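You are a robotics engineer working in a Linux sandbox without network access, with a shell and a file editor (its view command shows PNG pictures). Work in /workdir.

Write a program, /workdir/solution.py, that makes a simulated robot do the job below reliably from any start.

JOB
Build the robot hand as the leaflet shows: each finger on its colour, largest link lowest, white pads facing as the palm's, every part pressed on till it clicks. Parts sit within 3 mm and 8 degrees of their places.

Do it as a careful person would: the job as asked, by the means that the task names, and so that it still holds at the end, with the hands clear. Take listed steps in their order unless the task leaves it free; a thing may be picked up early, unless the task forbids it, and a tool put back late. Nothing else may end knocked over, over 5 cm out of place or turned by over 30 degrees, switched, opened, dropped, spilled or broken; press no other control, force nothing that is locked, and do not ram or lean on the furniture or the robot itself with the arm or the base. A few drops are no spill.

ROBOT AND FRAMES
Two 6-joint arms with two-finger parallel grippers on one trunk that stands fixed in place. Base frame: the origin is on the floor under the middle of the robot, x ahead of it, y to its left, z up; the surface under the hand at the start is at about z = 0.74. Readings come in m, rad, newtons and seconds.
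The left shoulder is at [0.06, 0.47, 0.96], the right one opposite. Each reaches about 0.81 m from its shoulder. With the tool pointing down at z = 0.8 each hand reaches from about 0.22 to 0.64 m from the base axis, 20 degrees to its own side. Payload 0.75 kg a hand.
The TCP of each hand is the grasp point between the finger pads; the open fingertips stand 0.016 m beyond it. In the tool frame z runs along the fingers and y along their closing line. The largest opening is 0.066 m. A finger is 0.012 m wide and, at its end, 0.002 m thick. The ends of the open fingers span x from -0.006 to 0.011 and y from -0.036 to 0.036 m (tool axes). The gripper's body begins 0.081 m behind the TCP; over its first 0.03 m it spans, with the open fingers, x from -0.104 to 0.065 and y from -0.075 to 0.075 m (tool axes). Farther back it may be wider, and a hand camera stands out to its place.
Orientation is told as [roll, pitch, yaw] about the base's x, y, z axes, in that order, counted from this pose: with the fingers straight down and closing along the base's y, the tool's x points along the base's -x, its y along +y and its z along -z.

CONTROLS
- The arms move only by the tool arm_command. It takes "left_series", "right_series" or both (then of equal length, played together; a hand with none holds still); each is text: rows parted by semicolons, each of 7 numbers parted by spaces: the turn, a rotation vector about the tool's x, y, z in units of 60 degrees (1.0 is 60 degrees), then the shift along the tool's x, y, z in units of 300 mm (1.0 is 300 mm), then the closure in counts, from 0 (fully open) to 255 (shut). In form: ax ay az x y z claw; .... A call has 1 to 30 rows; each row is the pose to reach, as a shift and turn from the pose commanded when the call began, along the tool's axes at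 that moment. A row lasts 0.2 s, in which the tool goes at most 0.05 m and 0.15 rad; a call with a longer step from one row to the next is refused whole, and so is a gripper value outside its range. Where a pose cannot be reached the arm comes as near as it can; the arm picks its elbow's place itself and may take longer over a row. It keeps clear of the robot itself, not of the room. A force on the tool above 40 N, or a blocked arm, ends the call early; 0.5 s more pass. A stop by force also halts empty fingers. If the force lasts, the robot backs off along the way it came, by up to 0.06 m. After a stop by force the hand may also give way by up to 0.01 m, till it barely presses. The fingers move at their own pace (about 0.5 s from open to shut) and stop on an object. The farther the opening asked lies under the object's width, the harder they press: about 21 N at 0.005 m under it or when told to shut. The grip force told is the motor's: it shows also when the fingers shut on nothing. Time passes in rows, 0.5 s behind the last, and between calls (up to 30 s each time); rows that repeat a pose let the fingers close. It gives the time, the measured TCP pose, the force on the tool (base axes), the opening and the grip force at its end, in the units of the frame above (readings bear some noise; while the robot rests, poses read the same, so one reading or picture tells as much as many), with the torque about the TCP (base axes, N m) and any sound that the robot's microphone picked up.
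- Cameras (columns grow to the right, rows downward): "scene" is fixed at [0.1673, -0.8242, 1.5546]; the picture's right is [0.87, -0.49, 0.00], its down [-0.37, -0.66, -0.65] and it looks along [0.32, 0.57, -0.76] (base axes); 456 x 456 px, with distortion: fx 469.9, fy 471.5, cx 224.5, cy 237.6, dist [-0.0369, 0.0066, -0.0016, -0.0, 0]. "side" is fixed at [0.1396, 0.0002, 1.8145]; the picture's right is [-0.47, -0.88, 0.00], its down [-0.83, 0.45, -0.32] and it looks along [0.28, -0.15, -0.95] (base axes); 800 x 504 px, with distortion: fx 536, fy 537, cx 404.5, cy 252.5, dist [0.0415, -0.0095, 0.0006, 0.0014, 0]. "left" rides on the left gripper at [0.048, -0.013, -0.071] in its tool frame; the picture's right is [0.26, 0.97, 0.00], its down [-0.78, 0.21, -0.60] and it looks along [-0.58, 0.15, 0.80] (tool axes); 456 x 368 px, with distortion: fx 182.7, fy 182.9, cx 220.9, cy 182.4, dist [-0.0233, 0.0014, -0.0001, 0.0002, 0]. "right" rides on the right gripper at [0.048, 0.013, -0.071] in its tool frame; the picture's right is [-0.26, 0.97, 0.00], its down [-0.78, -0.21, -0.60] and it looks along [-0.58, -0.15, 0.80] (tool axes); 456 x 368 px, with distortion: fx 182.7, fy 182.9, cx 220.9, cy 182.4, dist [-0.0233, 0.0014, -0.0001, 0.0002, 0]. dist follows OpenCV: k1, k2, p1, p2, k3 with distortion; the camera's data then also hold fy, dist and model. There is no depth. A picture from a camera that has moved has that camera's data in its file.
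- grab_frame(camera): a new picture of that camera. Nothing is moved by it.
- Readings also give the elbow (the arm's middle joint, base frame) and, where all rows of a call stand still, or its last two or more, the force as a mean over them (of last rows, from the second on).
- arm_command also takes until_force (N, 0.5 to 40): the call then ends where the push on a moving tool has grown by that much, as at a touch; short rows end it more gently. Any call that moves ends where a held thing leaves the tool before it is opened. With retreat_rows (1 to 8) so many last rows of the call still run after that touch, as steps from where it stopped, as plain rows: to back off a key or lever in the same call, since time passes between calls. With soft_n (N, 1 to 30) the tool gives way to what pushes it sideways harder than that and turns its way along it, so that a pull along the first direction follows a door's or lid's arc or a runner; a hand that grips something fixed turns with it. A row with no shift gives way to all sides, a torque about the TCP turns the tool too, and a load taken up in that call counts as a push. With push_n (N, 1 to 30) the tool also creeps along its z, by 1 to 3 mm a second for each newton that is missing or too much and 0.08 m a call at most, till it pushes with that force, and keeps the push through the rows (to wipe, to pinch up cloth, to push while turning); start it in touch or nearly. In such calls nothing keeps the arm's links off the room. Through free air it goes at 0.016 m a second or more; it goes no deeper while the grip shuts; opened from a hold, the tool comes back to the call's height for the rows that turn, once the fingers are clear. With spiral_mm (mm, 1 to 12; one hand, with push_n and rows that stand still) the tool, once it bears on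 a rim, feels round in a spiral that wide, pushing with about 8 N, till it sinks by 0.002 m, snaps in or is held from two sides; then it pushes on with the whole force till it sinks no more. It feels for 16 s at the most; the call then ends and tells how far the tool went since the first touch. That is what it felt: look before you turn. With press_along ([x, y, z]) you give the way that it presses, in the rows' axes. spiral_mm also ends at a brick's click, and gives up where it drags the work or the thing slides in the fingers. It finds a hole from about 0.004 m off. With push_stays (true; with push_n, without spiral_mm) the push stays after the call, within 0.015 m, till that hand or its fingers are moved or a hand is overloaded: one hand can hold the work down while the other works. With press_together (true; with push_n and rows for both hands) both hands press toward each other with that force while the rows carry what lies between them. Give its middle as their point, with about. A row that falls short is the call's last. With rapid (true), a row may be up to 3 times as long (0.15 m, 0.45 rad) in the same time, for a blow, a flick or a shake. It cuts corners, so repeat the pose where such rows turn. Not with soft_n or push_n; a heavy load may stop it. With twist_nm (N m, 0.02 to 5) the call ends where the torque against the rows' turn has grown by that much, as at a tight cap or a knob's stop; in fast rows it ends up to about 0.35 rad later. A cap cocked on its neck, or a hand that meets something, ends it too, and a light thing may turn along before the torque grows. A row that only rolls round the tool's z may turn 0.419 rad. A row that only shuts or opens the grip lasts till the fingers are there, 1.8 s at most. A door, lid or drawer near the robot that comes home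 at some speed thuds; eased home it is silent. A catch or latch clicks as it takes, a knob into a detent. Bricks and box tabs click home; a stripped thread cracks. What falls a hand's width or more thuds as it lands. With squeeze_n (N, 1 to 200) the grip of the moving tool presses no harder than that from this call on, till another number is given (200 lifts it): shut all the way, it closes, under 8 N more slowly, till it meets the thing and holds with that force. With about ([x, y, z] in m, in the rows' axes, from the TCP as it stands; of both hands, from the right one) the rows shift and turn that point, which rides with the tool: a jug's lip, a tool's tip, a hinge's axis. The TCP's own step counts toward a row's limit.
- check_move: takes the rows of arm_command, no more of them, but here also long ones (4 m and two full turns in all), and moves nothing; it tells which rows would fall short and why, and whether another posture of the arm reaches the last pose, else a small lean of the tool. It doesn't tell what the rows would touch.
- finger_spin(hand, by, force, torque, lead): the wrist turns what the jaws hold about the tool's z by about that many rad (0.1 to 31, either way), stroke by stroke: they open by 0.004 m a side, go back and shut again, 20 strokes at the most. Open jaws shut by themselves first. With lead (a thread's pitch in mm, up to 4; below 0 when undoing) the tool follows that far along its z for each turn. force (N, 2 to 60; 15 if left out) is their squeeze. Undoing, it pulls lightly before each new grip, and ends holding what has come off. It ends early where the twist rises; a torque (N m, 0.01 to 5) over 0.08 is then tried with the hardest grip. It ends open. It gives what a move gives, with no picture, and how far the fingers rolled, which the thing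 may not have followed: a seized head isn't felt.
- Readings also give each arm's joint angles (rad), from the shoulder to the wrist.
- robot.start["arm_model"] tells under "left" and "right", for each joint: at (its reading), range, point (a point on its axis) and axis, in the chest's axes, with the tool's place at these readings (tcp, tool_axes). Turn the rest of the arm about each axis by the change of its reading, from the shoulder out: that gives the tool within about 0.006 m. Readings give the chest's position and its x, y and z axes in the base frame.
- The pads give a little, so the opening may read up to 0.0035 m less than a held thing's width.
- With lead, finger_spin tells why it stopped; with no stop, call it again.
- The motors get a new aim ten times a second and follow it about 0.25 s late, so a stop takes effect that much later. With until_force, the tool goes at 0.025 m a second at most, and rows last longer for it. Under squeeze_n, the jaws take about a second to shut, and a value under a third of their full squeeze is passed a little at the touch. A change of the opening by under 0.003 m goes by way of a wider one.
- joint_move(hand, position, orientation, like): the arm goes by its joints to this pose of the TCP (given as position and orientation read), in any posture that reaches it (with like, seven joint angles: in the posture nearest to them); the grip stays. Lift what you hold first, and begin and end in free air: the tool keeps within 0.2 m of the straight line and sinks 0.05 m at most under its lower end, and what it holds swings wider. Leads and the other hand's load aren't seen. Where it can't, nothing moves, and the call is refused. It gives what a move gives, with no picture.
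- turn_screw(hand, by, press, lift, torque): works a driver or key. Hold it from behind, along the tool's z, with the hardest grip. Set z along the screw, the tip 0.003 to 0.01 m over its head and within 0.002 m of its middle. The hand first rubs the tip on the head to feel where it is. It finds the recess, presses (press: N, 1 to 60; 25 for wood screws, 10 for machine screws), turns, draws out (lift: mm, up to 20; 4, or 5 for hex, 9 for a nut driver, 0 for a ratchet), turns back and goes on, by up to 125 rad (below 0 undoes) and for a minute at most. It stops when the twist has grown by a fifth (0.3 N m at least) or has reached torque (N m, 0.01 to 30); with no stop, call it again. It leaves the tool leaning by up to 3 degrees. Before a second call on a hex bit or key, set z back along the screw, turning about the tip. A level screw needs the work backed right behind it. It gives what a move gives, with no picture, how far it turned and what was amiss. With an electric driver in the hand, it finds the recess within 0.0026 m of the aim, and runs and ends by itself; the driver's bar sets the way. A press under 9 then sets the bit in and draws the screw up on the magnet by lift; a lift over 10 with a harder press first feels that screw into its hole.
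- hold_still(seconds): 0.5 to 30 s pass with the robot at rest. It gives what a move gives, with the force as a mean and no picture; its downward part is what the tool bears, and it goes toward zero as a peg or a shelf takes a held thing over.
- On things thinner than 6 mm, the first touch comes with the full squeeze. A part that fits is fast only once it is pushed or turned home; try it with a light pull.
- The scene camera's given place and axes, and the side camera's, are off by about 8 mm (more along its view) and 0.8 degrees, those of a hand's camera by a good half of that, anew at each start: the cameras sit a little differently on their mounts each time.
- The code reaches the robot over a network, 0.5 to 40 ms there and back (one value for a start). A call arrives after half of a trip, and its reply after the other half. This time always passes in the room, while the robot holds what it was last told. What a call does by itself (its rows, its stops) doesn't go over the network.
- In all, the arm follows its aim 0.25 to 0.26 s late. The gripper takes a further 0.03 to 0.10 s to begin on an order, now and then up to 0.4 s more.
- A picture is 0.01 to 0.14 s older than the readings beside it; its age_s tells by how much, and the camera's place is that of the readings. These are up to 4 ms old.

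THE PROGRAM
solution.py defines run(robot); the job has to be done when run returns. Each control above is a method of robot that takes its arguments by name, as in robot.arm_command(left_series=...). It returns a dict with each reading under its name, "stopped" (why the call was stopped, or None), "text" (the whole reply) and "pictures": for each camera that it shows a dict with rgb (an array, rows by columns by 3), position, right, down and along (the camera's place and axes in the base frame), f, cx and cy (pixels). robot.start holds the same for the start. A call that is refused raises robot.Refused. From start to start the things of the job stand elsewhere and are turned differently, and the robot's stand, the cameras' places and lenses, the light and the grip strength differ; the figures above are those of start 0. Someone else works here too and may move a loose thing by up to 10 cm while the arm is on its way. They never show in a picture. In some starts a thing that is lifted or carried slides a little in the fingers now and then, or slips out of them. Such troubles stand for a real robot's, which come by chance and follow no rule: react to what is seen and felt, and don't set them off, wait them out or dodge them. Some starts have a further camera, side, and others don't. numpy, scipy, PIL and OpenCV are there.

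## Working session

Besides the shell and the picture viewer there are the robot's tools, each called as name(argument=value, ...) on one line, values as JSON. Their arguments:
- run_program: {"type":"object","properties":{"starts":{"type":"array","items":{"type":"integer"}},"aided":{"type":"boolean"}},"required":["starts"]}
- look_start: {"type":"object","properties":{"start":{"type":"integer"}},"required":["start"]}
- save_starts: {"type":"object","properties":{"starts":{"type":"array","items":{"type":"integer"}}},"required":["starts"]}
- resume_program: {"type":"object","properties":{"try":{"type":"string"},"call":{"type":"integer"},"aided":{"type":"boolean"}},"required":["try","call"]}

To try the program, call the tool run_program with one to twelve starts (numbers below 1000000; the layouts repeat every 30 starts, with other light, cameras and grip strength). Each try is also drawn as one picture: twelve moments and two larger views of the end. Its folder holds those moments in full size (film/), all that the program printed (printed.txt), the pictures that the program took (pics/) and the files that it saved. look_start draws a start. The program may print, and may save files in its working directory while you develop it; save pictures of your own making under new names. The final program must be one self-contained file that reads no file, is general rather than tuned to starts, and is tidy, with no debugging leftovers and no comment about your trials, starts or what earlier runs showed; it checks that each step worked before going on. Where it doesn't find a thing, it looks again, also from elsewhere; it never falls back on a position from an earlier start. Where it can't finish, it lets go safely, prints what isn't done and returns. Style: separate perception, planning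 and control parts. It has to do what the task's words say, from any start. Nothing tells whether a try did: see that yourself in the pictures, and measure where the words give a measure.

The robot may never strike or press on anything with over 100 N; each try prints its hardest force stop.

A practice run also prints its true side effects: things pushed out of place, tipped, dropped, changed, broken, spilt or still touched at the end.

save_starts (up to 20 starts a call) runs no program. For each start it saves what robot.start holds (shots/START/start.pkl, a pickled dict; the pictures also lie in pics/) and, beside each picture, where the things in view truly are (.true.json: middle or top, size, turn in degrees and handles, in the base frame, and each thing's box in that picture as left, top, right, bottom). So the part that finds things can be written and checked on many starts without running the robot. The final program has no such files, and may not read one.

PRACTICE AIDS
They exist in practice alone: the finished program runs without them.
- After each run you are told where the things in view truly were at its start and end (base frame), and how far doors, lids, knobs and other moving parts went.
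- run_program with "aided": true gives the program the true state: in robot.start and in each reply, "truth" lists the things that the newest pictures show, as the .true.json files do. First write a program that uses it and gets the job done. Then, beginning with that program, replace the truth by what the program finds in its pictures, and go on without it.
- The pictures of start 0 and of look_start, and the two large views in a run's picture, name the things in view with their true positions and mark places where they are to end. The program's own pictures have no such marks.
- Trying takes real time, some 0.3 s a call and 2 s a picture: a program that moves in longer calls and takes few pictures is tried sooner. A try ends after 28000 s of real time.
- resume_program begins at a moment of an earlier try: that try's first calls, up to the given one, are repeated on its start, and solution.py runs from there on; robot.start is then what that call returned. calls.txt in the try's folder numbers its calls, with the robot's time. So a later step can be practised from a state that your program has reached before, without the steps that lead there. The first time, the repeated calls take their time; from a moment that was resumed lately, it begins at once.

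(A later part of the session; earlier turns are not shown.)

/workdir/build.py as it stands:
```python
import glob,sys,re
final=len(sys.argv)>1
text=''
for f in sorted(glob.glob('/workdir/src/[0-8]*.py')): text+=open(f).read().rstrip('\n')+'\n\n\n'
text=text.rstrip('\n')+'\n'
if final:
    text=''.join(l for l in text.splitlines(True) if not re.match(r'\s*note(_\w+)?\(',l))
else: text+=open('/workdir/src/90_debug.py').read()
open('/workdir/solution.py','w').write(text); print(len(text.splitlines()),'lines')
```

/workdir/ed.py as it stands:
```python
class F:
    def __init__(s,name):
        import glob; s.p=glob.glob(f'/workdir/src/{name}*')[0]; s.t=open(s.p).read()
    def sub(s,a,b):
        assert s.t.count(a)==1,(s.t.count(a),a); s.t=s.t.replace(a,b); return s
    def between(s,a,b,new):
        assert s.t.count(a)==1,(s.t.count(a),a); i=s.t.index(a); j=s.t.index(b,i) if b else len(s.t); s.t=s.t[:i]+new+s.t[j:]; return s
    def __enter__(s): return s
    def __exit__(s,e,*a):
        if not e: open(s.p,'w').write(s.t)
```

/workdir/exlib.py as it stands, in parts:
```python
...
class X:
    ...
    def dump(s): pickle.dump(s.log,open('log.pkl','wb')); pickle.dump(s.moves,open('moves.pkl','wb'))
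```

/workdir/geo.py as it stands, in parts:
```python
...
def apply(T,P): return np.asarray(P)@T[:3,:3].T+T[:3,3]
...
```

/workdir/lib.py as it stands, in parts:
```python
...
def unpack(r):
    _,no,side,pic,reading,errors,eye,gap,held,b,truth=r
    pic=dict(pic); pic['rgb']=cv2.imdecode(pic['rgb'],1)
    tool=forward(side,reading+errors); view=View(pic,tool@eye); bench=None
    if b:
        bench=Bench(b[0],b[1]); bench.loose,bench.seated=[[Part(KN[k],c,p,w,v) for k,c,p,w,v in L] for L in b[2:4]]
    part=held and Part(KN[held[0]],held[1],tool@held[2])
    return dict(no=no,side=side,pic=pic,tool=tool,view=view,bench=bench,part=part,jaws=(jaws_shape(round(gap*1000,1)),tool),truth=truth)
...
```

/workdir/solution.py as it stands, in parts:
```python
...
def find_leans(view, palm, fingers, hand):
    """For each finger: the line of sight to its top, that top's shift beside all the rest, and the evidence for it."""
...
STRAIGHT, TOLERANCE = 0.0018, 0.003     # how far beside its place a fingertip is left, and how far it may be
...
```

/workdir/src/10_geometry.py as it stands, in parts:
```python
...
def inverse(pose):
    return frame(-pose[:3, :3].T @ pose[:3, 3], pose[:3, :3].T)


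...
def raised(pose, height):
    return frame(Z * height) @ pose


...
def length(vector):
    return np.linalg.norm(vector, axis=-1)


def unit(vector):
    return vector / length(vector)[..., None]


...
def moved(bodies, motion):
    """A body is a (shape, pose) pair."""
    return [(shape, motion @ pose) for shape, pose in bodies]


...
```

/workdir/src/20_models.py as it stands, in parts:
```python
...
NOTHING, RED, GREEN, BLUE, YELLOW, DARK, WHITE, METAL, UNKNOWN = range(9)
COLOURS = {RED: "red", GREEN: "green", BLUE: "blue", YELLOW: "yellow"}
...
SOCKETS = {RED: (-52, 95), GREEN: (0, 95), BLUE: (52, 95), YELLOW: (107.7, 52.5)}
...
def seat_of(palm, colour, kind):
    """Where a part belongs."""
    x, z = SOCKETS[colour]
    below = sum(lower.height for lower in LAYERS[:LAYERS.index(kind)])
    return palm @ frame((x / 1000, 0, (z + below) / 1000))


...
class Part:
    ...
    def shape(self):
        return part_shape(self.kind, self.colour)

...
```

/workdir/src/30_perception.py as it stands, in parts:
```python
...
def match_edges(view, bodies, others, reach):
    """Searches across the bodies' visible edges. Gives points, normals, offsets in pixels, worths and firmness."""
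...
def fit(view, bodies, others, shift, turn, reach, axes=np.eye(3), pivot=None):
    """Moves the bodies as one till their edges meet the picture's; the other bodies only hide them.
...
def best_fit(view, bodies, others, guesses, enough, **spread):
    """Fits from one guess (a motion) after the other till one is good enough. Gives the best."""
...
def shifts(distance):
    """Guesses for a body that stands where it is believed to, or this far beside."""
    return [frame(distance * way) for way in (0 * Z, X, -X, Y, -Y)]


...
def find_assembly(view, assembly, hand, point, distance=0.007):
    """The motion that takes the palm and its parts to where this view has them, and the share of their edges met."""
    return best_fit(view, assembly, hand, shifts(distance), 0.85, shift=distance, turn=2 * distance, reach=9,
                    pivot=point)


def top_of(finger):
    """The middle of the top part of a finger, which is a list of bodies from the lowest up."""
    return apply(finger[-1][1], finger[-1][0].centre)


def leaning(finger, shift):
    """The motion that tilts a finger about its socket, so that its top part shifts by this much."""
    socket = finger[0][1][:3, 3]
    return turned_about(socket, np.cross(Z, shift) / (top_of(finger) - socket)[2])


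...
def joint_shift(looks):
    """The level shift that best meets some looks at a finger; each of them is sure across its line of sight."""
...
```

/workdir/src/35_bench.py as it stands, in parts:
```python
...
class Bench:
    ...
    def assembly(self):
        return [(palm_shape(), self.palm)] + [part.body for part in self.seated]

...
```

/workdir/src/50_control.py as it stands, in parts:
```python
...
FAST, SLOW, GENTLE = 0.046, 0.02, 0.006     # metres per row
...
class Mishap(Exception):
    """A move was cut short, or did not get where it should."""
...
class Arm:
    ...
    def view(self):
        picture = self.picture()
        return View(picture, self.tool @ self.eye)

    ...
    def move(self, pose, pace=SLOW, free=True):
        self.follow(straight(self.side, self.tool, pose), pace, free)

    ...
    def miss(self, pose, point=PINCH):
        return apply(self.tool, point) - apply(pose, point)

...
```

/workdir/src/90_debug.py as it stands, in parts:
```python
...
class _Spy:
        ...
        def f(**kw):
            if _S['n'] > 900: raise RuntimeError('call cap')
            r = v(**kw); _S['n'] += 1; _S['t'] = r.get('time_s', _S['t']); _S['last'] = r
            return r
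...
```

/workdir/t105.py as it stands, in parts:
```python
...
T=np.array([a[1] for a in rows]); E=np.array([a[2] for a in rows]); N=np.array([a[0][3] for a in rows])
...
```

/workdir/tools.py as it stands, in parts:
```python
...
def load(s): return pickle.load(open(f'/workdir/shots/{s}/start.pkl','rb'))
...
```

```bash
cd /workdir && cat >> t105.py <<'EOF'
print('=====')
for c in (1,2,3,4):
    s=(C==c)&(N==4)
    print(c,'T',T[s].mean(0).round(2).tolist(),sorted(collections.Counter(T[s,1].round().tolist()).items()),sorted(collections.Counter(T[s,0].round().tolist()).items()),'E med',np.median(E[s,0],0).round(2).tolist())
EOF
python t105.py | sed -n '/=====/,$p'; cat src/20_models.py
```

```text
=====
1 T [0.24, -0.18] [(-3.0, 2), (-2.0, 5), (-1.0, 18), (0.0, 72), (1.0, 14)] [(-2.0, 2), (-1.0, 3), (0.0, 85), (1.0, 16), (2.0, 1), (3.0, 2), (4.0, 1), (6.0, 1)] E med [-0.02, 0.36]
2 T [0.14, -0.2] [(-3.0, 2), (-2.0, 1), (-1.0, 27), (0.0, 75), (1.0, 8), (2.0, 2)] [(-1.0, 5), (0.0, 93), (1.0, 13), (2.0, 4)] E med [0.05, -0.11]
3 T [0.01, 0.08] [(-2.0, 1), (-1.0, 10), (0.0, 90), (1.0, 13), (2.0, 4)] [(-2.0, 2), (-1.0, 6), (0.0, 101), (1.0, 8), (3.0, 1)] E med [-0.13, 0.31]
4 T [0.07, -0.01] [(-1.0, 12), (0.0, 98), (1.0, 11)] [(-5.0, 1), (-3.0, 1), (0.0, 110), (1.0, 1), (2.0, 8)] E med [0.04, -0.69]
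# ======================================================================================================================
# Models: what the parts, the palm, the leaflet and the gripper look like
# ======================================================================================================================

NOTHING, RED, GREEN, BLUE, YELLOW, DARK, WHITE, METAL, UNKNOWN = range(9)
COLOURS = {RED: "red", GREEN: "green", BLUE: "blue", YELLOW: "yellow"}
TABLE = 0.74
PEG = 0.011


@dataclass(frozen=True)
class Kind:
    """A kind of part. Its frame lies in the middle of its foot: z up, the pad on -y, the motor on +y."""
    name: str
    width: float
    depth: float
    height: float
    rests: int                      # in how many of the RESTS it can stay
    grips: tuple = (0.58, 0.76)     # at what shares of its height it is held, the better first


KNUCKLE = Kind("knuckle", 35, 30, 46, 7)
LONG_LINK = Kind("long link", 28, 25, 36, 7)
SHORT_LINK = Kind("short link", 24, 22, 25, 5)
FINGERTIP = Kind("fingertip", 24, 24, 30, 2, (0.4, 0.52))
LINKS = (KNUCKLE, LONG_LINK, SHORT_LINK)
LAYERS = LINKS + (FINGERTIP,)

# The palm's frame lies on the table under the green socket, with x along the row and the pad on -y.
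SOCKETS = {RED: (-52, 95), GREEN: (0, 95), BLUE: (52, 95), YELLOW: (107.7, 52.5)}

# The ways in which a part can rest on the table: upright, on its sides, and propped on either edge of its motor.
RESTS = [turned(axis * angle * DEGREE)
         for axis, angle in ((Y, 0), (Y, 90), (Y, -90), (X, 90), (X, -90), (X, -58), (X, -142))]
UPRIGHT, ON_MOTOR = RESTS[0], RESTS[4]

# The table top's corners in the palm's frame.
TABLE_FROM, TABLE_TO = np.array([-0.58, -0.22]), np.array([0.62, 0.5])

LEAFLET_WIDTH, LEAFLET_LENGTH, LEAFLET_LEAN = 0.423, 0.305, 28 * DEGREE


def about(width):
    return -width / 2, width / 2


def peg_corners(foot, is_round=False):
    """A chamfered peg that stands at this height."""
    cuts = (0, foot - 1), (0, foot + PEG * 1000 - 1.8), (2.1, foot + PEG * 1000)
    if is_round:
        return lathe([(5 - inset, z) for inset, z in cuts], 12)
    return np.vstack([box(about(14 - 2 * inset), about(10 - 2 * inset), [z]) for inset, z in cuts])


@functools.cache
def part_shape(kind, colour):
    if kind is FINGERTIP:
        radius = kind.width / 2
        dome = [(radius * np.cos(a), kind.height - radius + radius * np.sin(a))
                for a in np.radians([0, 22, 45, 66, 84])]
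        return Shape([(lathe([(radius, 0)] + dome, 16), WHITE)])
    back, top, hinge = kind.depth / 2, kind.height, 0.32 * kind.depth
    solids = [(box(about(kind.width), about(kind.depth), (0, top)), colour),
              (box(about(kind.width - 11.2), (-back - 2, -back + 1), (6, top - 6)), WHITE),
              (peg_corners(top, kind is SHORT_LINK), METAL)]
    for radius, width, sides, stuff in ((hinge, 0.4, 12, DARK), (hinge * 0.44, 0.6, 6, METAL)):
        disc = lathe([(radius, x) for x in about(kind.width + width)], sides)[:, [2, 0, 1]]
        solids.append((disc + Z * (top - hinge - 3.4) / 1000, stuff))
    if kind is not SHORT_LINK:
        solids.append((box(about(kind.width - 6.5), (back - 1, back + 7), (11, top - 3)), DARK))
    return Shape(solids)


@functools.cache
def palm_shape():
    solids = [(box(about(144.2), about(39.7), (28.5, 95)), DARK),
              (box((71, 126.4), about(36.1), (32.2, 52.5)), DARK),
              (box(about(100.3), (-22.3, -19), (35.4, 73.4)), WHITE),
              (box(about(146), about(98), (0, 4)), METAL),
              (lathe([(28, 3), (28, 30)], 8), METAL)]
    for colour, (x, z) in SOCKETS.items():
        front = -18.05 if colour == YELLOW else -19.85
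        solids += [(box((x - 14.2, x + 14.2), about(28.4), (z - 1, z + 0.2)), colour),
                   (box((x - 13.2, x + 13.2), (front - 0.2, front + 1), (z - 15.5, z - 5.7)), colour),
                   (peg_corners(z) + X * x / 1000, METAL)]
    return Shape(solids)


@functools.cache
def leaflet_shape():
    """The leaning board with the room under it. Its frame lies in the middle of its foot, with x to its back."""
    back, top = LEAFLET_LENGTH * np.sin(LEAFLET_LEAN), LEAFLET_LENGTH * np.cos(LEAFLET_LEAN)
    corners = [(x, y, z) for y in about(LEAFLET_WIDTH) for x, z in ((0, 0), (back, top), (back + 0.03, 0))]
    return Shape([(np.array(corners), UNKNOWN)])


PINCH = np.array([0.003, 0, 0.0145])    # where the jaws touch what they hold, in the tool frame


def jaw_solids(gap, stuff):
    """Each jaw is a wedge on a block, drawn as cuts: z, range of x, inner and outer distance from the gap."""
    wedge = ((16.5, (-1.8, 8), (0, 1.7)), (-30, (-18.5, 17.2), (4.5, 22.1)))
    block = ((-29, (-19, 18), (4, 23)), (-42, (-27, 28), (5, 29)), (-75, (-30, 30), (7, 29)))
    return [(np.array([(x, side * (gap * 500 + y), z) for z, xs, ys in cuts for x in xs for y in ys]) / 1000, made_of)
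            for side in (-1, 1) for cuts, made_of in ((wedge, stuff), (block, UNKNOWN))]


@functools.cache
def jaws_shape(gap_mm, stuff=UNKNOWN):
    return Shape(jaw_solids(gap_mm / 1000, stuff))


@functools.cache
def gripper_shape(gap_mm):
    """The jaws with their rail, the motor, the two cameras and the wrist."""
    rail = np.vstack([box(about(42), about(153), [-79]), box(about(58), about(153), [-102])])
    camera = np.vstack([box([x], about(56), [z]) for x, z in ((20, -92), (20, -80), (55, -68), (65, -82), (50, -94))])
    body = [rail, camera, box((-43, 22), about(44), (-136, -87)), box((-105, -40), about(46), (-142, -100)),
            lathe([(44, -240), (44, -130)], 8)]
    return Shape(jaw_solids(gap_mm / 1000, UNKNOWN) + [(corners, UNKNOWN) for corners in body])


@functools.cache
def trunk_shape():
    """The robot's platform and the arms' pedestals, with the berth that the arms give them; in the base frame."""
    pedestal = lathe([(120, 740), (120, 1000)], 12)
    return Shape([(box((0, 183), about(1200), (740, 844)), UNKNOWN)]
                 + [(pedestal + (0.06, y, 0), UNKNOWN) for y in (-0.47, 0.47)])


@functools.cache
def unseen_shape():
    """The room in which things may stand, as long as the bench has not been seen; in the base frame."""
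    near, far = box((140, 480), about(1600), (860, 870)), box((480, 900), about(1600), (860, 1010))
    return Shape([(near, UNKNOWN), (far, UNKNOWN)])


def nominal_eye(side):
    """The hand camera's pose in the tool frame, as drawn."""
    s = 1 if side == "right" else -1
    axes = [[-s * 0.256, -0.7758, -0.5768], [0.9667, -s * 0.2055, -s * 0.1527], [0, -0.5966, 0.8025]]
    return frame((0.048, s * 0.0127, -0.0707), Rotation.from_matrix(axes).as_matrix())


def resting(kind, rotation, place):
    """The pose of a part that rests on the table, turned like this, with its centre over this place."""
    shape = part_shape(kind, RED)
    origin = np.asarray(place)[:2] - (rotation @ shape.centre)[:2]
    return frame((*origin, TABLE - (shape.corners @ rotation[2]).min()), rotation)


def seat_of(palm, colour, kind):
    """Where a part belongs."""
    x, z = SOCKETS[colour]
    below = sum(lower.height for lower in LAYERS[:LAYERS.index(kind)])
    return palm @ frame((x / 1000, 0, (z + below) / 1000))


def name_of(kind, colour):
    return kind.name if kind is FINGERTIP else f"{COLOURS[colour]} {kind.name}"


@dataclass(eq=False)
class Part:
    """A part as it was last seen."""
    kind: Kind
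    colour: int
    pose: np.ndarray
    weight: float = 0.0     # how good the best look at it was
    votes: np.ndarray = field(default_factory=lambda: np.zeros(4))      # evidence for its four quarter turns
    doubtful: bool = False  # it may rest otherwise than it seems
    studied: bool = False   # it has been looked at from two sides since it came to rest here
    hopeless: bool = False  # there is no way to take it from here

    @property
    def shape(self):
        return part_shape(self.kind, self.colour)

    @property
    def body(self):
        return self.shape, self.pose

    @property
    def centre(self):
        return apply(self.pose, self.shape.centre)

    @property
    def cloud(self):
        return apply(self.pose, self.shape.cloud)

    @property
    def upright(self):
        return self.pose[2, 2] > 0.9

    @property
    def overturned(self):
        return self.pose[2, 2] < -0.5

    def __str__(self):
        return name_of(self.kind, self.colour)
```

```bash
cd /workdir && cat > t106.py <<'EOF'
from lib import *
import sys
SOCKETS[YELLOW]=(108,52.5)
ins=pickle.load(open('inspections.pkl','rb'))
def leans2(view, palm, fingers, hand, prior, own, bend):
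    leaned=[moved(f,leaning(f,s)) for f,s in zip(fingers,prior)]
    whole, _ = find_assembly(view, sum(leaned, [palm]), hand, fingers[0][0][1][:3, 3])
    for finger,nominal in zip(leaned,fingers):
        rest, top = sum([other for other in leaned if other is not finger], [palm]), top_of(nominal)
        if own==1: offset=whole
        elif own==2: offset = fit(view, moved(rest+finger[:1], whole), hand + moved(finger[1:], whole), shift=0.002, turn=0.008, reach=3)[0] @ whole
        elif own==3:
            low=[palm]+[f[0] for f in leaned]; high=sum([f[1:] for f in leaned],[])
            offset = fit(view, moved(low, whole), hand + moved(high, whole), shift=0.002, turn=0.008, reach=3)[0] @ whole
        else: offset = fit(view, moved(rest, whole), hand + moved(finger, whole), shift=0.002, turn=0.008, reach=3)[0] @ whole
        finger, others = moved(finger, offset), hand + moved(rest, offset)
        socket = finger[0][1][:3, 3]
        lean, _ = best_fit(view, finger, others, [leaning(finger, guess[:3, 3]) for guess in shifts(0.01)], 0.55,
                           shift=bend, turn=(0.04, 0.04, 0.005), reach=6, pivot=socket)
        b=moved(finger,lean)
        matches, evidence = match_edges(view, b, others, 2), 0.0
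        if matches:
            points, _, offsets, worth, firmness = matches
            evidence = (worth * firmness * (np.abs(offsets) < 1) * ((points - socket)[:, 2] / 0.1) ** 2).sum()
        yield unit(top - view.eye), apply(inverse(offset), top_of(b)) - top, evidence, apply(inverse(offset), b[0][1][:3,3]) - nominal[0][1][:3,3]
out=[]
part=int(sys.argv[1])
for n,(run,recs) in enumerate(ins):
    if n%2!=part: continue
    us=[unpack(r) for r in recs]; bench=us[0]['bench']
    truth=[t for u in us for t in (u['truth'] or [])]
    if not truth: continue
    fingers={c:[(p.shape,seat_of(bench.palm,c,p.kind)) for p in bench.finger(c)] for c in COLOURS if bench.finger(c)}
    def go(prior,own,bend=0.0005):
        looks=[list(leans2(u['view'],bench.assembly[0],list(fingers.values()),[u['jaws']],prior,own,bend)) for u in us]
        return [joint_shift([l[:3] for l in its]) for its in zip(*looks)],[joint_shift([(l[0],l[1]-l[3],l[2]) for l in its]) for its in zip(*looks)]
    zero=[np.zeros(3)]*len(fingers); V=[]
    for own in (0,1,2,3):
        a,a2=go(zero,own); b,b2=go(a,own); V+=[a,a2,b,b2]
    V+=go(zero,0,(0.0015,0.0015,0.0005)); V+=go(zero,2,(0.0015,0.0015,0.0005))
    for i,c in enumerate(fingers):
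        top=bench.finger(c)[-1]
        cand=[t for t in truth if t['name']==str(top) and length(np.array(t['centre'])-top.centre)<0.022]
        if not cand: continue
        out.append((n,run,c,len(fingers[c]),np.array(cand[0]['centre']),None,np.array([v[i][:2] for v in V])))
pickle.dump(out,open(f't106_{part}.pkl','wb'))
EOF
time (OMP_NUM_THREADS=1 python t106.py 0 & OMP_NUM_THREADS=1 python t106.py 1; wait)
```

```text
Still running in the background as job /tmp/bash_jobs.1000/eaccb15f92fe (pid 4019).
```

```bash
cd /workdir && cat > t107.py <<'EOF'
import pickle,numpy as np,glob,collections
np.set_printoptions(linewidth=200,suppress=True,precision=1)
o=pickle.load(open('t106_0.pkl','rb'))+pickle.load(open('t106_1.pkl','rb'))
o.sort(key=lambda r:(r[0],r[2]))
dx={1:2.5,2:2.5,3:-1,4:0}; dy={1:52,2:0,3:-52,4:-108}
rows=[]
for r in o:
    x=r[4][0]*1000-dx[r[3]]; y=r[4][1]*1000-dy[r[2]]
    ex=x-min((375,425,475),key=lambda a:abs(a-x)); ey=y-(round((y+10)/50)*50-10)
    rows.append((r,np.array([ex,ey]),r[6]*1000))
T=np.array([a[1] for a in rows]); E=np.array([a[2] for a in rows]); C=np.array([a[0][2] for a in rows])
nT=np.linalg.norm(T,axis=1)
for v in range(E.shape[1]):
    d=E[:,v]-T; nE=np.linalg.norm(E[:,v],axis=1)
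    print(v,'rms %.2f'%np.sqrt((d**2).sum(1).mean()),'bias',[np.median(d[C==c,1]).round(2).item() for c in (1,2,3,4)],'big',np.sort(nE[nT>2.7])[:6],'two',np.percentile(nE[(nT>1.9)&(nT<2.7)],[10,50]),'small',np.percentile(nE[nT<1.5],[50,90,95,99]))
EOF
sleep 240; ls t106_*; python t107.py
```

```text
ls: cannot access 't106_*': No such file or directory
Traceback (most recent call last):
  File "/workdir/t107.py", line 3, in <module>
    o=pickle.load(open('t106_0.pkl','rb'))+pickle.load(open('t106_1.pkl','rb'))
                  ~~~~^^^^^^^^^^^^^^^^^^^
FileNotFoundError: [Errno 2] No such file or directory: 't106_0.pkl'
```

```bash
cd /workdir && python - <<'EOF'
import sys; sys.path.append('/workdir')
from ed import F
with F('50') as f:
    f.sub('''            self.move(raised(pose, 0.011))
            self.move(pose, GENTLE)
''','''            self.move(raised(pose, 0.011))
            if self.miss(pose, point)[2] > 0.017 and self.force[2] > 8:
                raise Mishap("the hand is held up by something")
            self.move(pose, GENTLE)
''')
EOF
grep -n "come_down" -A12 src/50_control.py | head -30; grep -n -B12 -A25 "MISHAP" runs/037_start421/log.txt | cut -c1-220 | head -70
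```

```text
140:    def come_down(self, pose, within, point=PINCH):
141-        """Comes down on the pose from above, again if this point of the tool frame ends farther beside it than that."""
142-        for _ in range(3):
143-            self.move(raised(pose, 0.011))
144-            if self.miss(pose, point)[2] > 0.017 and self.force[2] > 8:
145-                raise Mishap("the hand is held up by something")
146-            self.move(pose, GENTLE)
147-            if length(self.miss(pose, point)[:2]) < within:
148-                return
149-        if length(self.miss(pose, point)) > 0.005:
150-            raise Mishap("the arm does not get to its pose")
151-
152-    def draw_up(self, pose):
--
172:        self.come_down(raised(goal, PEG + 0.005), 0.0012, foot)
173-        note_state(self, "above", goal, foot)
174-        self.move(raised(goal, 0.005), GENTLE, free=False)
175-        note_state(self, "on peg", goal, foot)
176-        lowest = self.miss(goal, foot)[2]
177-        for force in PRESSES:
178-            self.press(force, np.clip(lowest, 0, 0.003))
179-            note_state(self, f"press {force} {self.clicked}", goal, foot)
180-            miss = self.miss(goal, foot)
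181-            if self.clicked:
182-                self.press(FLATTEN)
183-                note_state(self, "flatten", goal, foot)
184-                return True
241-1689 724.7 c410 p59    drawn up [-0.5  0.8  1. ] [0.3 0.5 0. ] F [ 1.2 -0.9 -2.5]
242-1706 732.1 c413 p60 assembly 0.75 [-0.1  0.2  0. ] [ 0.  -0.  -0.2]
243-1706 732.1 c413 p60 in hand 0.96 [ 0.4  0.3 -1.2] [ 0.  -0.3  0. ] gap 23.0
244-1706 732.1 c413 p60 support 0.67 [ 0.1  0.8 -0. ]
245-1722 738.5 c417 p60    above [-0.2  0.  12.9] [ 0.1  0.  -0.2] F [ 1.  -0.9  0.4]
246-1725 739.6 c418 p60    on peg [ 0.6 -0.6  7.6] [-0.3 -0.2 -0.2] F [ 0.  -1.2  3.9]
247-1730 741.1 c419 p60    press 7 False [-0.5 -1.1  5.4] [-0.3 -0.2 -0. ] F [-1.1  3.2  6. ]
248-1736 742.8 c420 p60   reply ['heard: snap']
249-1736 742.8 c420 p60    press 11 True [-0.4 -0.2 -0.2] [-0.  -0.1  0.1] F [-0.9  1.3 12.3]
250-1740 744.1 c421 p60    flatten [-0.4 -0.1 -0.3] [-0.2 -0.   0.1] F [ 2.2 -5.3 17.1]
251-1772 760.5 c427 p61 STEP fingertip right final cost 3.8 face -90 tilt 42 h 16 [ 474.4 -196.2  755.1]  upright [0. 0. 0. 0.]
252-1784 765.6 c429 p61   reply ['stopped in row 6 (right hand): the force on the tool passed its limit at 40 N (the readings are from after the stop); the commanded pose is now the measured one']
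253:1784 765.6 c429 p61 MISHAP stopped in row 6 (right hand): the force on the tool passed its limit at 40 N (the readings are from after the stop); the commanded pose is now the measured one
254-1806 777.4 c436 p63 identify ['fi', 'fi', 'fi', 'fi', 'fi'] [58.2 58.2 52.1 27.  37.2] [93.2 92.2 51.6 39.  51. ]
255-1806 777.4 c436 p63 studied fingertip [ 477.1 -197.   755.4] True [0. 0. 0. 0.]
256-1819 784.2 c438 p64 STEP fingertip right final cost 1.9 face -90 tilt 30 h 12 [ 474.4 -195.8  755.1]  upright [0. 0. 0. 0.]
257-1825 788.4 c441 p64    grip [-0.2  1.6  0.6] [0.1 0.1 0.1] F [-1.8 -1.2  2.3]
258-1833 791.3 c443 p64    drawn up [0.4 1.1 0.6] [ 0.2 -0.2  0.2] F [ 0.3 -0.6 -2. ]
259-1844 794.4 c445 p65 assembly 0.88 [-0.7  0.4 -0.4] [-0.  -0.1 -0. ]
260-1844 794.4 c445 p65 in hand 0.90 [-0.  -0.1 -0.8] [-0.  0.  0.] gap 22.1
261-1844 794.4 c445 p65 support 1.00 [ 0.9 -3.3 -0. ]
262-1862 800.3 c449 p65    above [ 0.2  0.2 13.2] [ 0.2 -0.1 -0. ] F [ 0.1 -0.1  1. ]
263-1867 801.5 c450 p65    on peg [ 0.3  1.6 11.1] [ 0.5 -0.2  0. ] F [-2.9 -2.9  5.3]
264-1871 802.8 c451 p65    press 7 False [ 0.4  2.3 10.7] [ 0.8 -0.4  0. ] F [ 1.4  1.1 13.1]
265-1876 803.9 c453 p66 assembly 0.89 [-0.   1.1 -0.4] [-0.2 -0.1  0.2]
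266-1876 803.9 c453 p66 in hand 0.87 [-0.  -0.1  0.1] [ 0.   0.1 -0. ] gap 22.1
267-1876 803.9 c453 p66 support 0.25 [5.  0.3 0. ]
268-1876 803.9 c453 p66 retry 0.02 [ 0. -0.  0.]
269-1892 809.7 c457 p66    above [ 0.  -0.1 14.5] [-0.  -0.1 -0.1] F [0.9 0.6 0.5]
270-1895 810.9 c458 p66    on peg [0.2 0.7 7.6] [ 0.2 -0.3 -0.1] F [ 0.7 -0.1  4.3]
271-1900 812.2 c459 p66    press 7 False [ 0.2 -0.2  4.5] [ 0.2 -0.3 -0.1] F [-2.7 -2.7  6.1]
272-1906 813.9 c460 p66   reply ['heard: snap']
273-1906 813.9 c460 p66    press 11 True [-0.2 -1.1 -0.3] [-0.  -0.1 -0.2] F [ 1.5  2.8 15.8]
274-1911 815.2 c461 p66    flatten [-0.1 -0.8 -0.3] [ 0.1 -0.1 -0.2] F [ 0.3 -1.4 11.6]
275-1922 819.0 c464 p66 calibrated r n26 med 0.8 max 2.2 [-0.2 -0.1 -0.2  1.7 -1.3 -0.4] l n11 med 0.7 max 3.9 [ 0.2 -0.2 -0.2  0.8  0.8 -1.8] [477.6 -56.3 740.9]
276-1922 819.0 c464 p66 BENCH fingertip leaflet (array([ 720. , -306.1]), -10) 
277-1963 840.6 c472 p69 lean red [ 0.3 -0.3] az-100 [0.4 1. ] 31 az-174 [ 0.6 -0.2] 114 az143 [ 0.5 -0.5] 117
278-1963 840.6 c472 p69 lean green [-0.1  0.5] az-102 [0.4 1.2] 40 az169 [-0.6  0.7] 98 az131 [-0.   0.1] 86
```

```bash
cd /workdir; ls t106_*; ps aux | grep t106 | head; ls -l --time-style=full-iso t104.py t104_0.pkl t106.py
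```

```text
agent     4733  0.0  0.0   4320  2696 ?        S    16:45   0:00 grep t106
-rw-r--r-- 1 agent agent   2735 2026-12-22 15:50:29.326620719 +0000 t104.py
-rw-r--r-- 1 agent agent 444643 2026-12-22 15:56:54.450639130 +0000 t104_0.pkl
-rw-r--r-- 1 agent agent   2954 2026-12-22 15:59:07.378207032 +0000 t106.pyls: cannot access 't106_*': No such file or directory
```

```bash
cd /workdir; python t107.py
```

```text
0 rms 0.86 bias [0.58, 0.06, 0.08, -0.4] big [0.4 1.4 1.4 1.9 2.  2.2] two [1.1 1.7] small [0.6 1.2 1.5 2.1]
1 rms 0.86 bias [0.52, 0.08, 0.07, -0.32] big [0.6 1.5 1.7 1.9 2.  2.3] two [1.1 1.6] small [0.6 1.2 1.5 2.2]
2 rms 0.81 bias [0.61, 0.2, -0.12, -0.37] big [0.7 1.1 1.1 1.4 1.5 1.8] two [0.5 1.3] small [0.4 0.9 1.2 1.8]
3 rms 0.84 bias [0.66, 0.23, -0.04, -0.34] big [0.6 1.3 1.3 1.6 1.6 1.9] two [0.7 1.3] small [0.5 1.1 1.4 1.8]
4 rms 0.77 bias [0.3, 0.08, -0.01, -0.15] big [0.4 1.  1.2 1.4 1.4 1.6] two [0.4 1. ] small [0.3 0.8 1.1 1.8]
5 rms 0.78 bias [0.35, 0.09, -0.03, -0.15] big [0.5 1.1 1.3 1.6 1.6 1.6] two [0.6 1.1] small [0.4 0.9 1.2 1.8]
6 rms 0.80 bias [0.5, 0.13, -0.04, -0.24] big [0.6 1.2 1.3 1.6 1.6 1.8] two [0.6 1.2] small [0.4 0.9 1.3 1.9]
7 rms 0.82 bias [0.46, 0.15, -0.06, -0.24] big [0.7 1.3 1.4 1.7 1.7 1.8] two [0.7 1.2] small [0.5 1.  1.4 1.9]
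8 rms 0.84 bias [0.53, 0.08, 0.03, -0.35] big [0.6 1.3 1.6 1.9 1.9 2. ] two [0.9 1.6] small [0.5 1.2 1.4 2.1]
9 rms 0.86 bias [0.52, 0.1, -0.0, -0.32] big [0.7 1.4 1.8 1.9 2.  2.1] two [1.1 1.6] small [0.6 1.2 1.5 2.2]
10 rms 0.82 bias [0.62, 0.2, -0.12, -0.35] big [0.7 1.1 1.2 1.4 1.5 1.5] two [0.7 1.2] small [0.5 1.  1.3 1.9]
11 rms 0.87 bias [0.64, 0.23, -0.09, -0.35] big [0.7 1.1 1.2 1.5 1.6 1.7] two [0.6 1.3] small [0.6 1.1 1.4 1.8]
12 rms 0.85 bias [0.35, 0.04, -0.1, -0.28] big [0.7 1.3 1.4 1.4 1.4 1.7] two [0.6 1.3] small [0.5 1.  1.3 2.1]
13 rms 0.91 bias [0.34, 0.05, -0.11, -0.3] big [0.8 1.3 1.4 1.5 1.6 1.6] two [0.7 1.4] small [0.7 1.2 1.5 2.2]
14 rms 1.04 bias [0.54, 0.07, -0.17, -0.35] big [1.2 1.4 1.5 1.5 1.8 1.9] two [0.9 1.6] small [0.8 1.4 1.7 2.2]
15 rms 1.11 bias [0.54, 0.06, -0.18, -0.38] big [1.3 1.4 1.5 1.5 1.9 1.9] two [0.8 1.6] small [0.9 1.5 1.8 2.3]
16 rms 0.85 bias [0.59, 0.07, 0.08, -0.37] big [0.5 1.5 1.7 1.9 2.  2.2] two [1.1 1.7] small [0.5 1.2 1.5 2.1]
17 rms 0.92 bias [0.59, 0.1, 0.04, -0.3] big [0.8 1.7 1.8 2.1 2.2 2.3] two [0.8 1.5] small [0.7 1.3 1.6 2.1]
18 rms 0.83 bias [0.54, 0.09, 0.01, -0.34] big [0.6 1.4 1.9 1.9 1.9 2. ] two [1.  1.6] small [0.5 1.2 1.4 2.2]
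19 rms 0.92 bias [0.57, 0.1, -0.04, -0.35] big [0.9 1.8 1.8 2.  2.  2.1] two [1.  1.6] small [0.7 1.3 1.6 2.2]
```

```bash
cd /workdir && cat >> t107.py <<'EOF'
print('-----')
ys=np.array([dy[c] for c in C])+27
for v in (0,16,18):
  for w in (0,0.005,0.007):
    e=E[:,v]-np.outer(ys*w,[0,1]); nE=np.linalg.norm(e,axis=1); d=e-T
    print(v,w,'rms %.2f'%np.sqrt((d**2).sum(1).mean()),'big',np.sort(nE[nT>2.7])[:6],'fp',[(th,int((nE[nT<1.5]>th).sum()),int((nE[(nT>1.9)&(nT<2.7)]>th).sum())) for th in (1.4,1.5,1.6,1.8)],(nT<1.5).sum(),((nT>1.9)&(nT<2.7)).sum())
EOF
python t107.py | sed -n '/-----/,$p'; grep -h "lean\|STEP fingertip\|pressed" runs/037_start412/log.txt | tail -22 | cut -c1-200
```

```text
-----
0 0 rms 0.86 big [0.4 1.4 1.4 1.9 2.  2.2] fp [(1.4, 32, 22), (1.5, 23, 21), (1.6, 18, 16), (1.8, 8, 11)] 465 31
0 0.005 rms 0.79 big [0.8 1.2 1.8 2.  2.1 2.2] fp [(1.4, 22, 25), (1.5, 16, 22), (1.6, 10, 19), (1.8, 8, 12)] 465 31
0 0.007 rms 0.80 big [1.  1.2 1.9 2.  2.1 2.2] fp [(1.4, 23, 26), (1.5, 13, 23), (1.6, 11, 22), (1.8, 9, 13)] 465 31
16 0 rms 0.85 big [0.5 1.5 1.7 1.9 2.  2.2] fp [(1.4, 27, 21), (1.5, 21, 20), (1.6, 17, 16), (1.8, 7, 10)] 465 31
16 0.005 rms 0.78 big [0.9 1.6 1.8 2.  2.  2.2] fp [(1.4, 16, 24), (1.5, 15, 22), (1.6, 10, 18), (1.8, 7, 11)] 465 31
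16 0.007 rms 0.78 big [1.1 1.6 2.  2.  2.1 2.2] fp [(1.4, 19, 25), (1.5, 12, 22), (1.6, 9, 19), (1.8, 7, 12)] 465 31
18 0 rms 0.83 big [0.6 1.4 1.9 1.9 1.9 2. ] fp [(1.4, 25, 20), (1.5, 20, 16), (1.6, 17, 16), (1.8, 7, 10)] 465 31
18 0.005 rms 0.77 big [1.  1.8 1.8 1.9 2.  2. ] fp [(1.4, 14, 21), (1.5, 13, 20), (1.6, 10, 15), (1.8, 5, 11)] 465 31
18 0.007 rms 0.77 big [1.2 1.8 1.9 1.9 2.  2. ] fp [(1.4, 16, 22), (1.5, 12, 20), (1.6, 9, 16), (1.8, 6, 12)] 465 31
1783 718.1 c406 p71 STEP fingertip right final cost -0.4 face -180 tilt -0 h 12 [ 312.3 -148.2  754.7]  upright [0. 0. 0. 0.]
1862 748.2 c425 p73 STEP fingertip right final cost 0.5 face 90 tilt -15 h 16 [348.    9.9 754.3]  upright [0. 0. 0. 0.]
1949 779.0 c447 p77 STEP fingertip right final cost 0.1 face 0 tilt 15 h 12 [ 250.1 -333.6  754.5]  upright [0. 0. 0. 0.]
2063 824.4 c466 p82 STEP fingertip right relay cost 10.2 face 0 tilt -90 h 14 [223.7 -58.7 751. ] ASKEW [0.0, 0.98, 0.21] LYING [0. 0. 0. 0.]
2169 880.5 c491 p89 STEP fingertip left final cost 1.3 face 0 tilt -30 h 16 [295.3 323.3 755.5]  upright [0. 0. 0. 0.]
2273 917.7 c514 p91 STEP fingertip left final cost 2.2 face -180 tilt 30 h 12 [ 312.9 -154.8  751.6]  LYING [0. 0. 0. 0.]
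2437 980.7 c543 p96 lean red [ 0.3 -0.5] az-126 [1.4 0.5] 62 az-150 [-0.2 -0.7] 49 az139 [-1.   0.5] 116
2437 980.7 c543 p96 lean green [ 1.4 -1.4] az-132 [ 1.9 -0.7] 66 az-165 [ 1.3 -1.5] 86 az127 [ 1.5 -1.5] 98
2437 980.7 c543 p96 lean blue [-0.7  1. ] az-140 [-0.3  1.4] 71 az177 [-0.9  1.1] 123 az120 [ 0.  -0.3] 70
2437 980.7 c543 p96 lean yellow [-0.2 -0.7] az-152 [-1.  -1.2] 71 az159 [-0.5 -0.7] 105 az114 [ 0.1 -0.9] 47
2437 980.7 c543 p96 STEP fingertip right final cost 0.7 face 90 tilt -15 h 12 [426.7 -59.8 957.8]  upright [0. 0. 0. 0.]
2485 1003.7 c555 p97    pressed [-0.5 -1.7 -1.2] [-0.4  0.1 -0.4] F [ 3.1  5.9 22.7]
2505 1008.1 c557 p97    pressed [-0.6 -0.4 -1.5] [-0.6  0.3 -0.1] F [ 3.6  4.3 22.5]
2552 1027.9 c567 p100 lean red [ 0.4 -1.3] az-120 [ 1.7 -0. ] 15 az-148 [ 1.  -0.8] 96 az137 [ 1. -2.] 119
2552 1027.9 c567 p100 lean green [0.2 0.4] az-129 [0.6 0.8] 80 az-163 [-0.2  0.1] 90 az126 [-0.3  1.2] 96
2552 1027.9 c567 p100 lean blue [-0.2  0.1] az-144 [0.4 0.6] 128 az179 [0.  0.1] 117 az119 [ 0.9 -2.2] 72
2552 1027.9 c567 p100 lean yellow [ 0.1 -0.9] az-168 [-0.2 -1. ] 96 az161 [-0.5 -0.6] 69 az113 [ 0.8 -2.3] 43
```

```bash
cd /workdir && python - <<'EOF'
import sys; sys.path.append('/workdir')
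from ed import F
with F('20') as f:
    f.sub('YELLOW: (107.7, 52.5)','YELLOW: (108, 52.5)')
with F('30') as f:
    f.sub('''def top_of(finger):''','''WIDENING = 0.007    # by this share the fingers seem farther apart than they are


def top_of(finger):''')
    f.sub('''fingers[0][0][1][:3, 3])
    for finger in fingers:''','''fingers[0][0][1][:3, 3])
    middle = np.mean([top_of(finger) for finger in fingers], 0)
    for finger in fingers:''')
    f.sub('shift=0.0005, turn=(0.04, 0.04, 0.005), reach=6, pivot=socket)','shift=(0.0015, 0.0015, 0.0005), turn=(0.04, 0.04, 0.005), reach=6, pivot=socket)')
    f.sub('''        yield unit(top - view.eye), apply(inverse(offset) @ lean @ offset, top) - top, evidence''','''        shift = apply(inverse(offset) @ lean @ offset, top) - top - WIDENING * (top - middle)
        yield unit(top - view.eye), shift, evidence''')
with F('60') as f:
    f.sub('STRAIGHT, TOLERANCE = 0.0018, 0.003','STRAIGHT, TOLERANCE = 0.0015, 0.003')
EOF
python build.py final && python lint.py; md5sum solution.py; cp solution.py backup/final_c.py; rm -rf backup/src_final_c; cp -r src backup/src_final_c; grep -n "note" solution.py | head; OMP_NUM_THREADS=1 python - <<'EOF'
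from lib import *
np.set_printoptions(linewidth=200,suppress=True,precision=1)
ins=pickle.load(open('inspections.pkl','rb'))
for n in (114,115,120,127):
    run,recs=ins[n]; us=[unpack(r) for r in recs]; bench=us[0]['bench']
    fingers={c:[(p.shape,seat_of(bench.palm,c,p.kind)) for p in bench.finger(c)] for c in COLOURS if bench.finger(c)}
    looks=[list(find_leans(u['view'],bench.assembly[0],list(fingers.values()),[u['jaws']])) for u in us]
    print(run,*[1000*joint_shift(its)[:2] for its in zip(*looks)])
EOF
```

```text
2259 lines
used once: ['NOTHING', 'run', '__str__']
undefined: set()
attributes never read: set()
long lines: []
ae87893e7f968809917d27581bc8ccba  solution.py
037_start412 [ 0.1 -1. ] [ 1.4 -1.5] [-0.7  1.1] [-0.2  0.1]
037_start412 [ 0.5 -1.9] [0.  0.2] [-0.3  0.1] [ 0.1 -0. ]
037_start417 [4.9 0.9] [-0.2 -0.1] [-0.1  2.3] [-0.2 -0.4]
037_start421 [ 0.2 -0.8] [-0.1  0.3] [-0.3 -0.3] [0.2 0.6]
```

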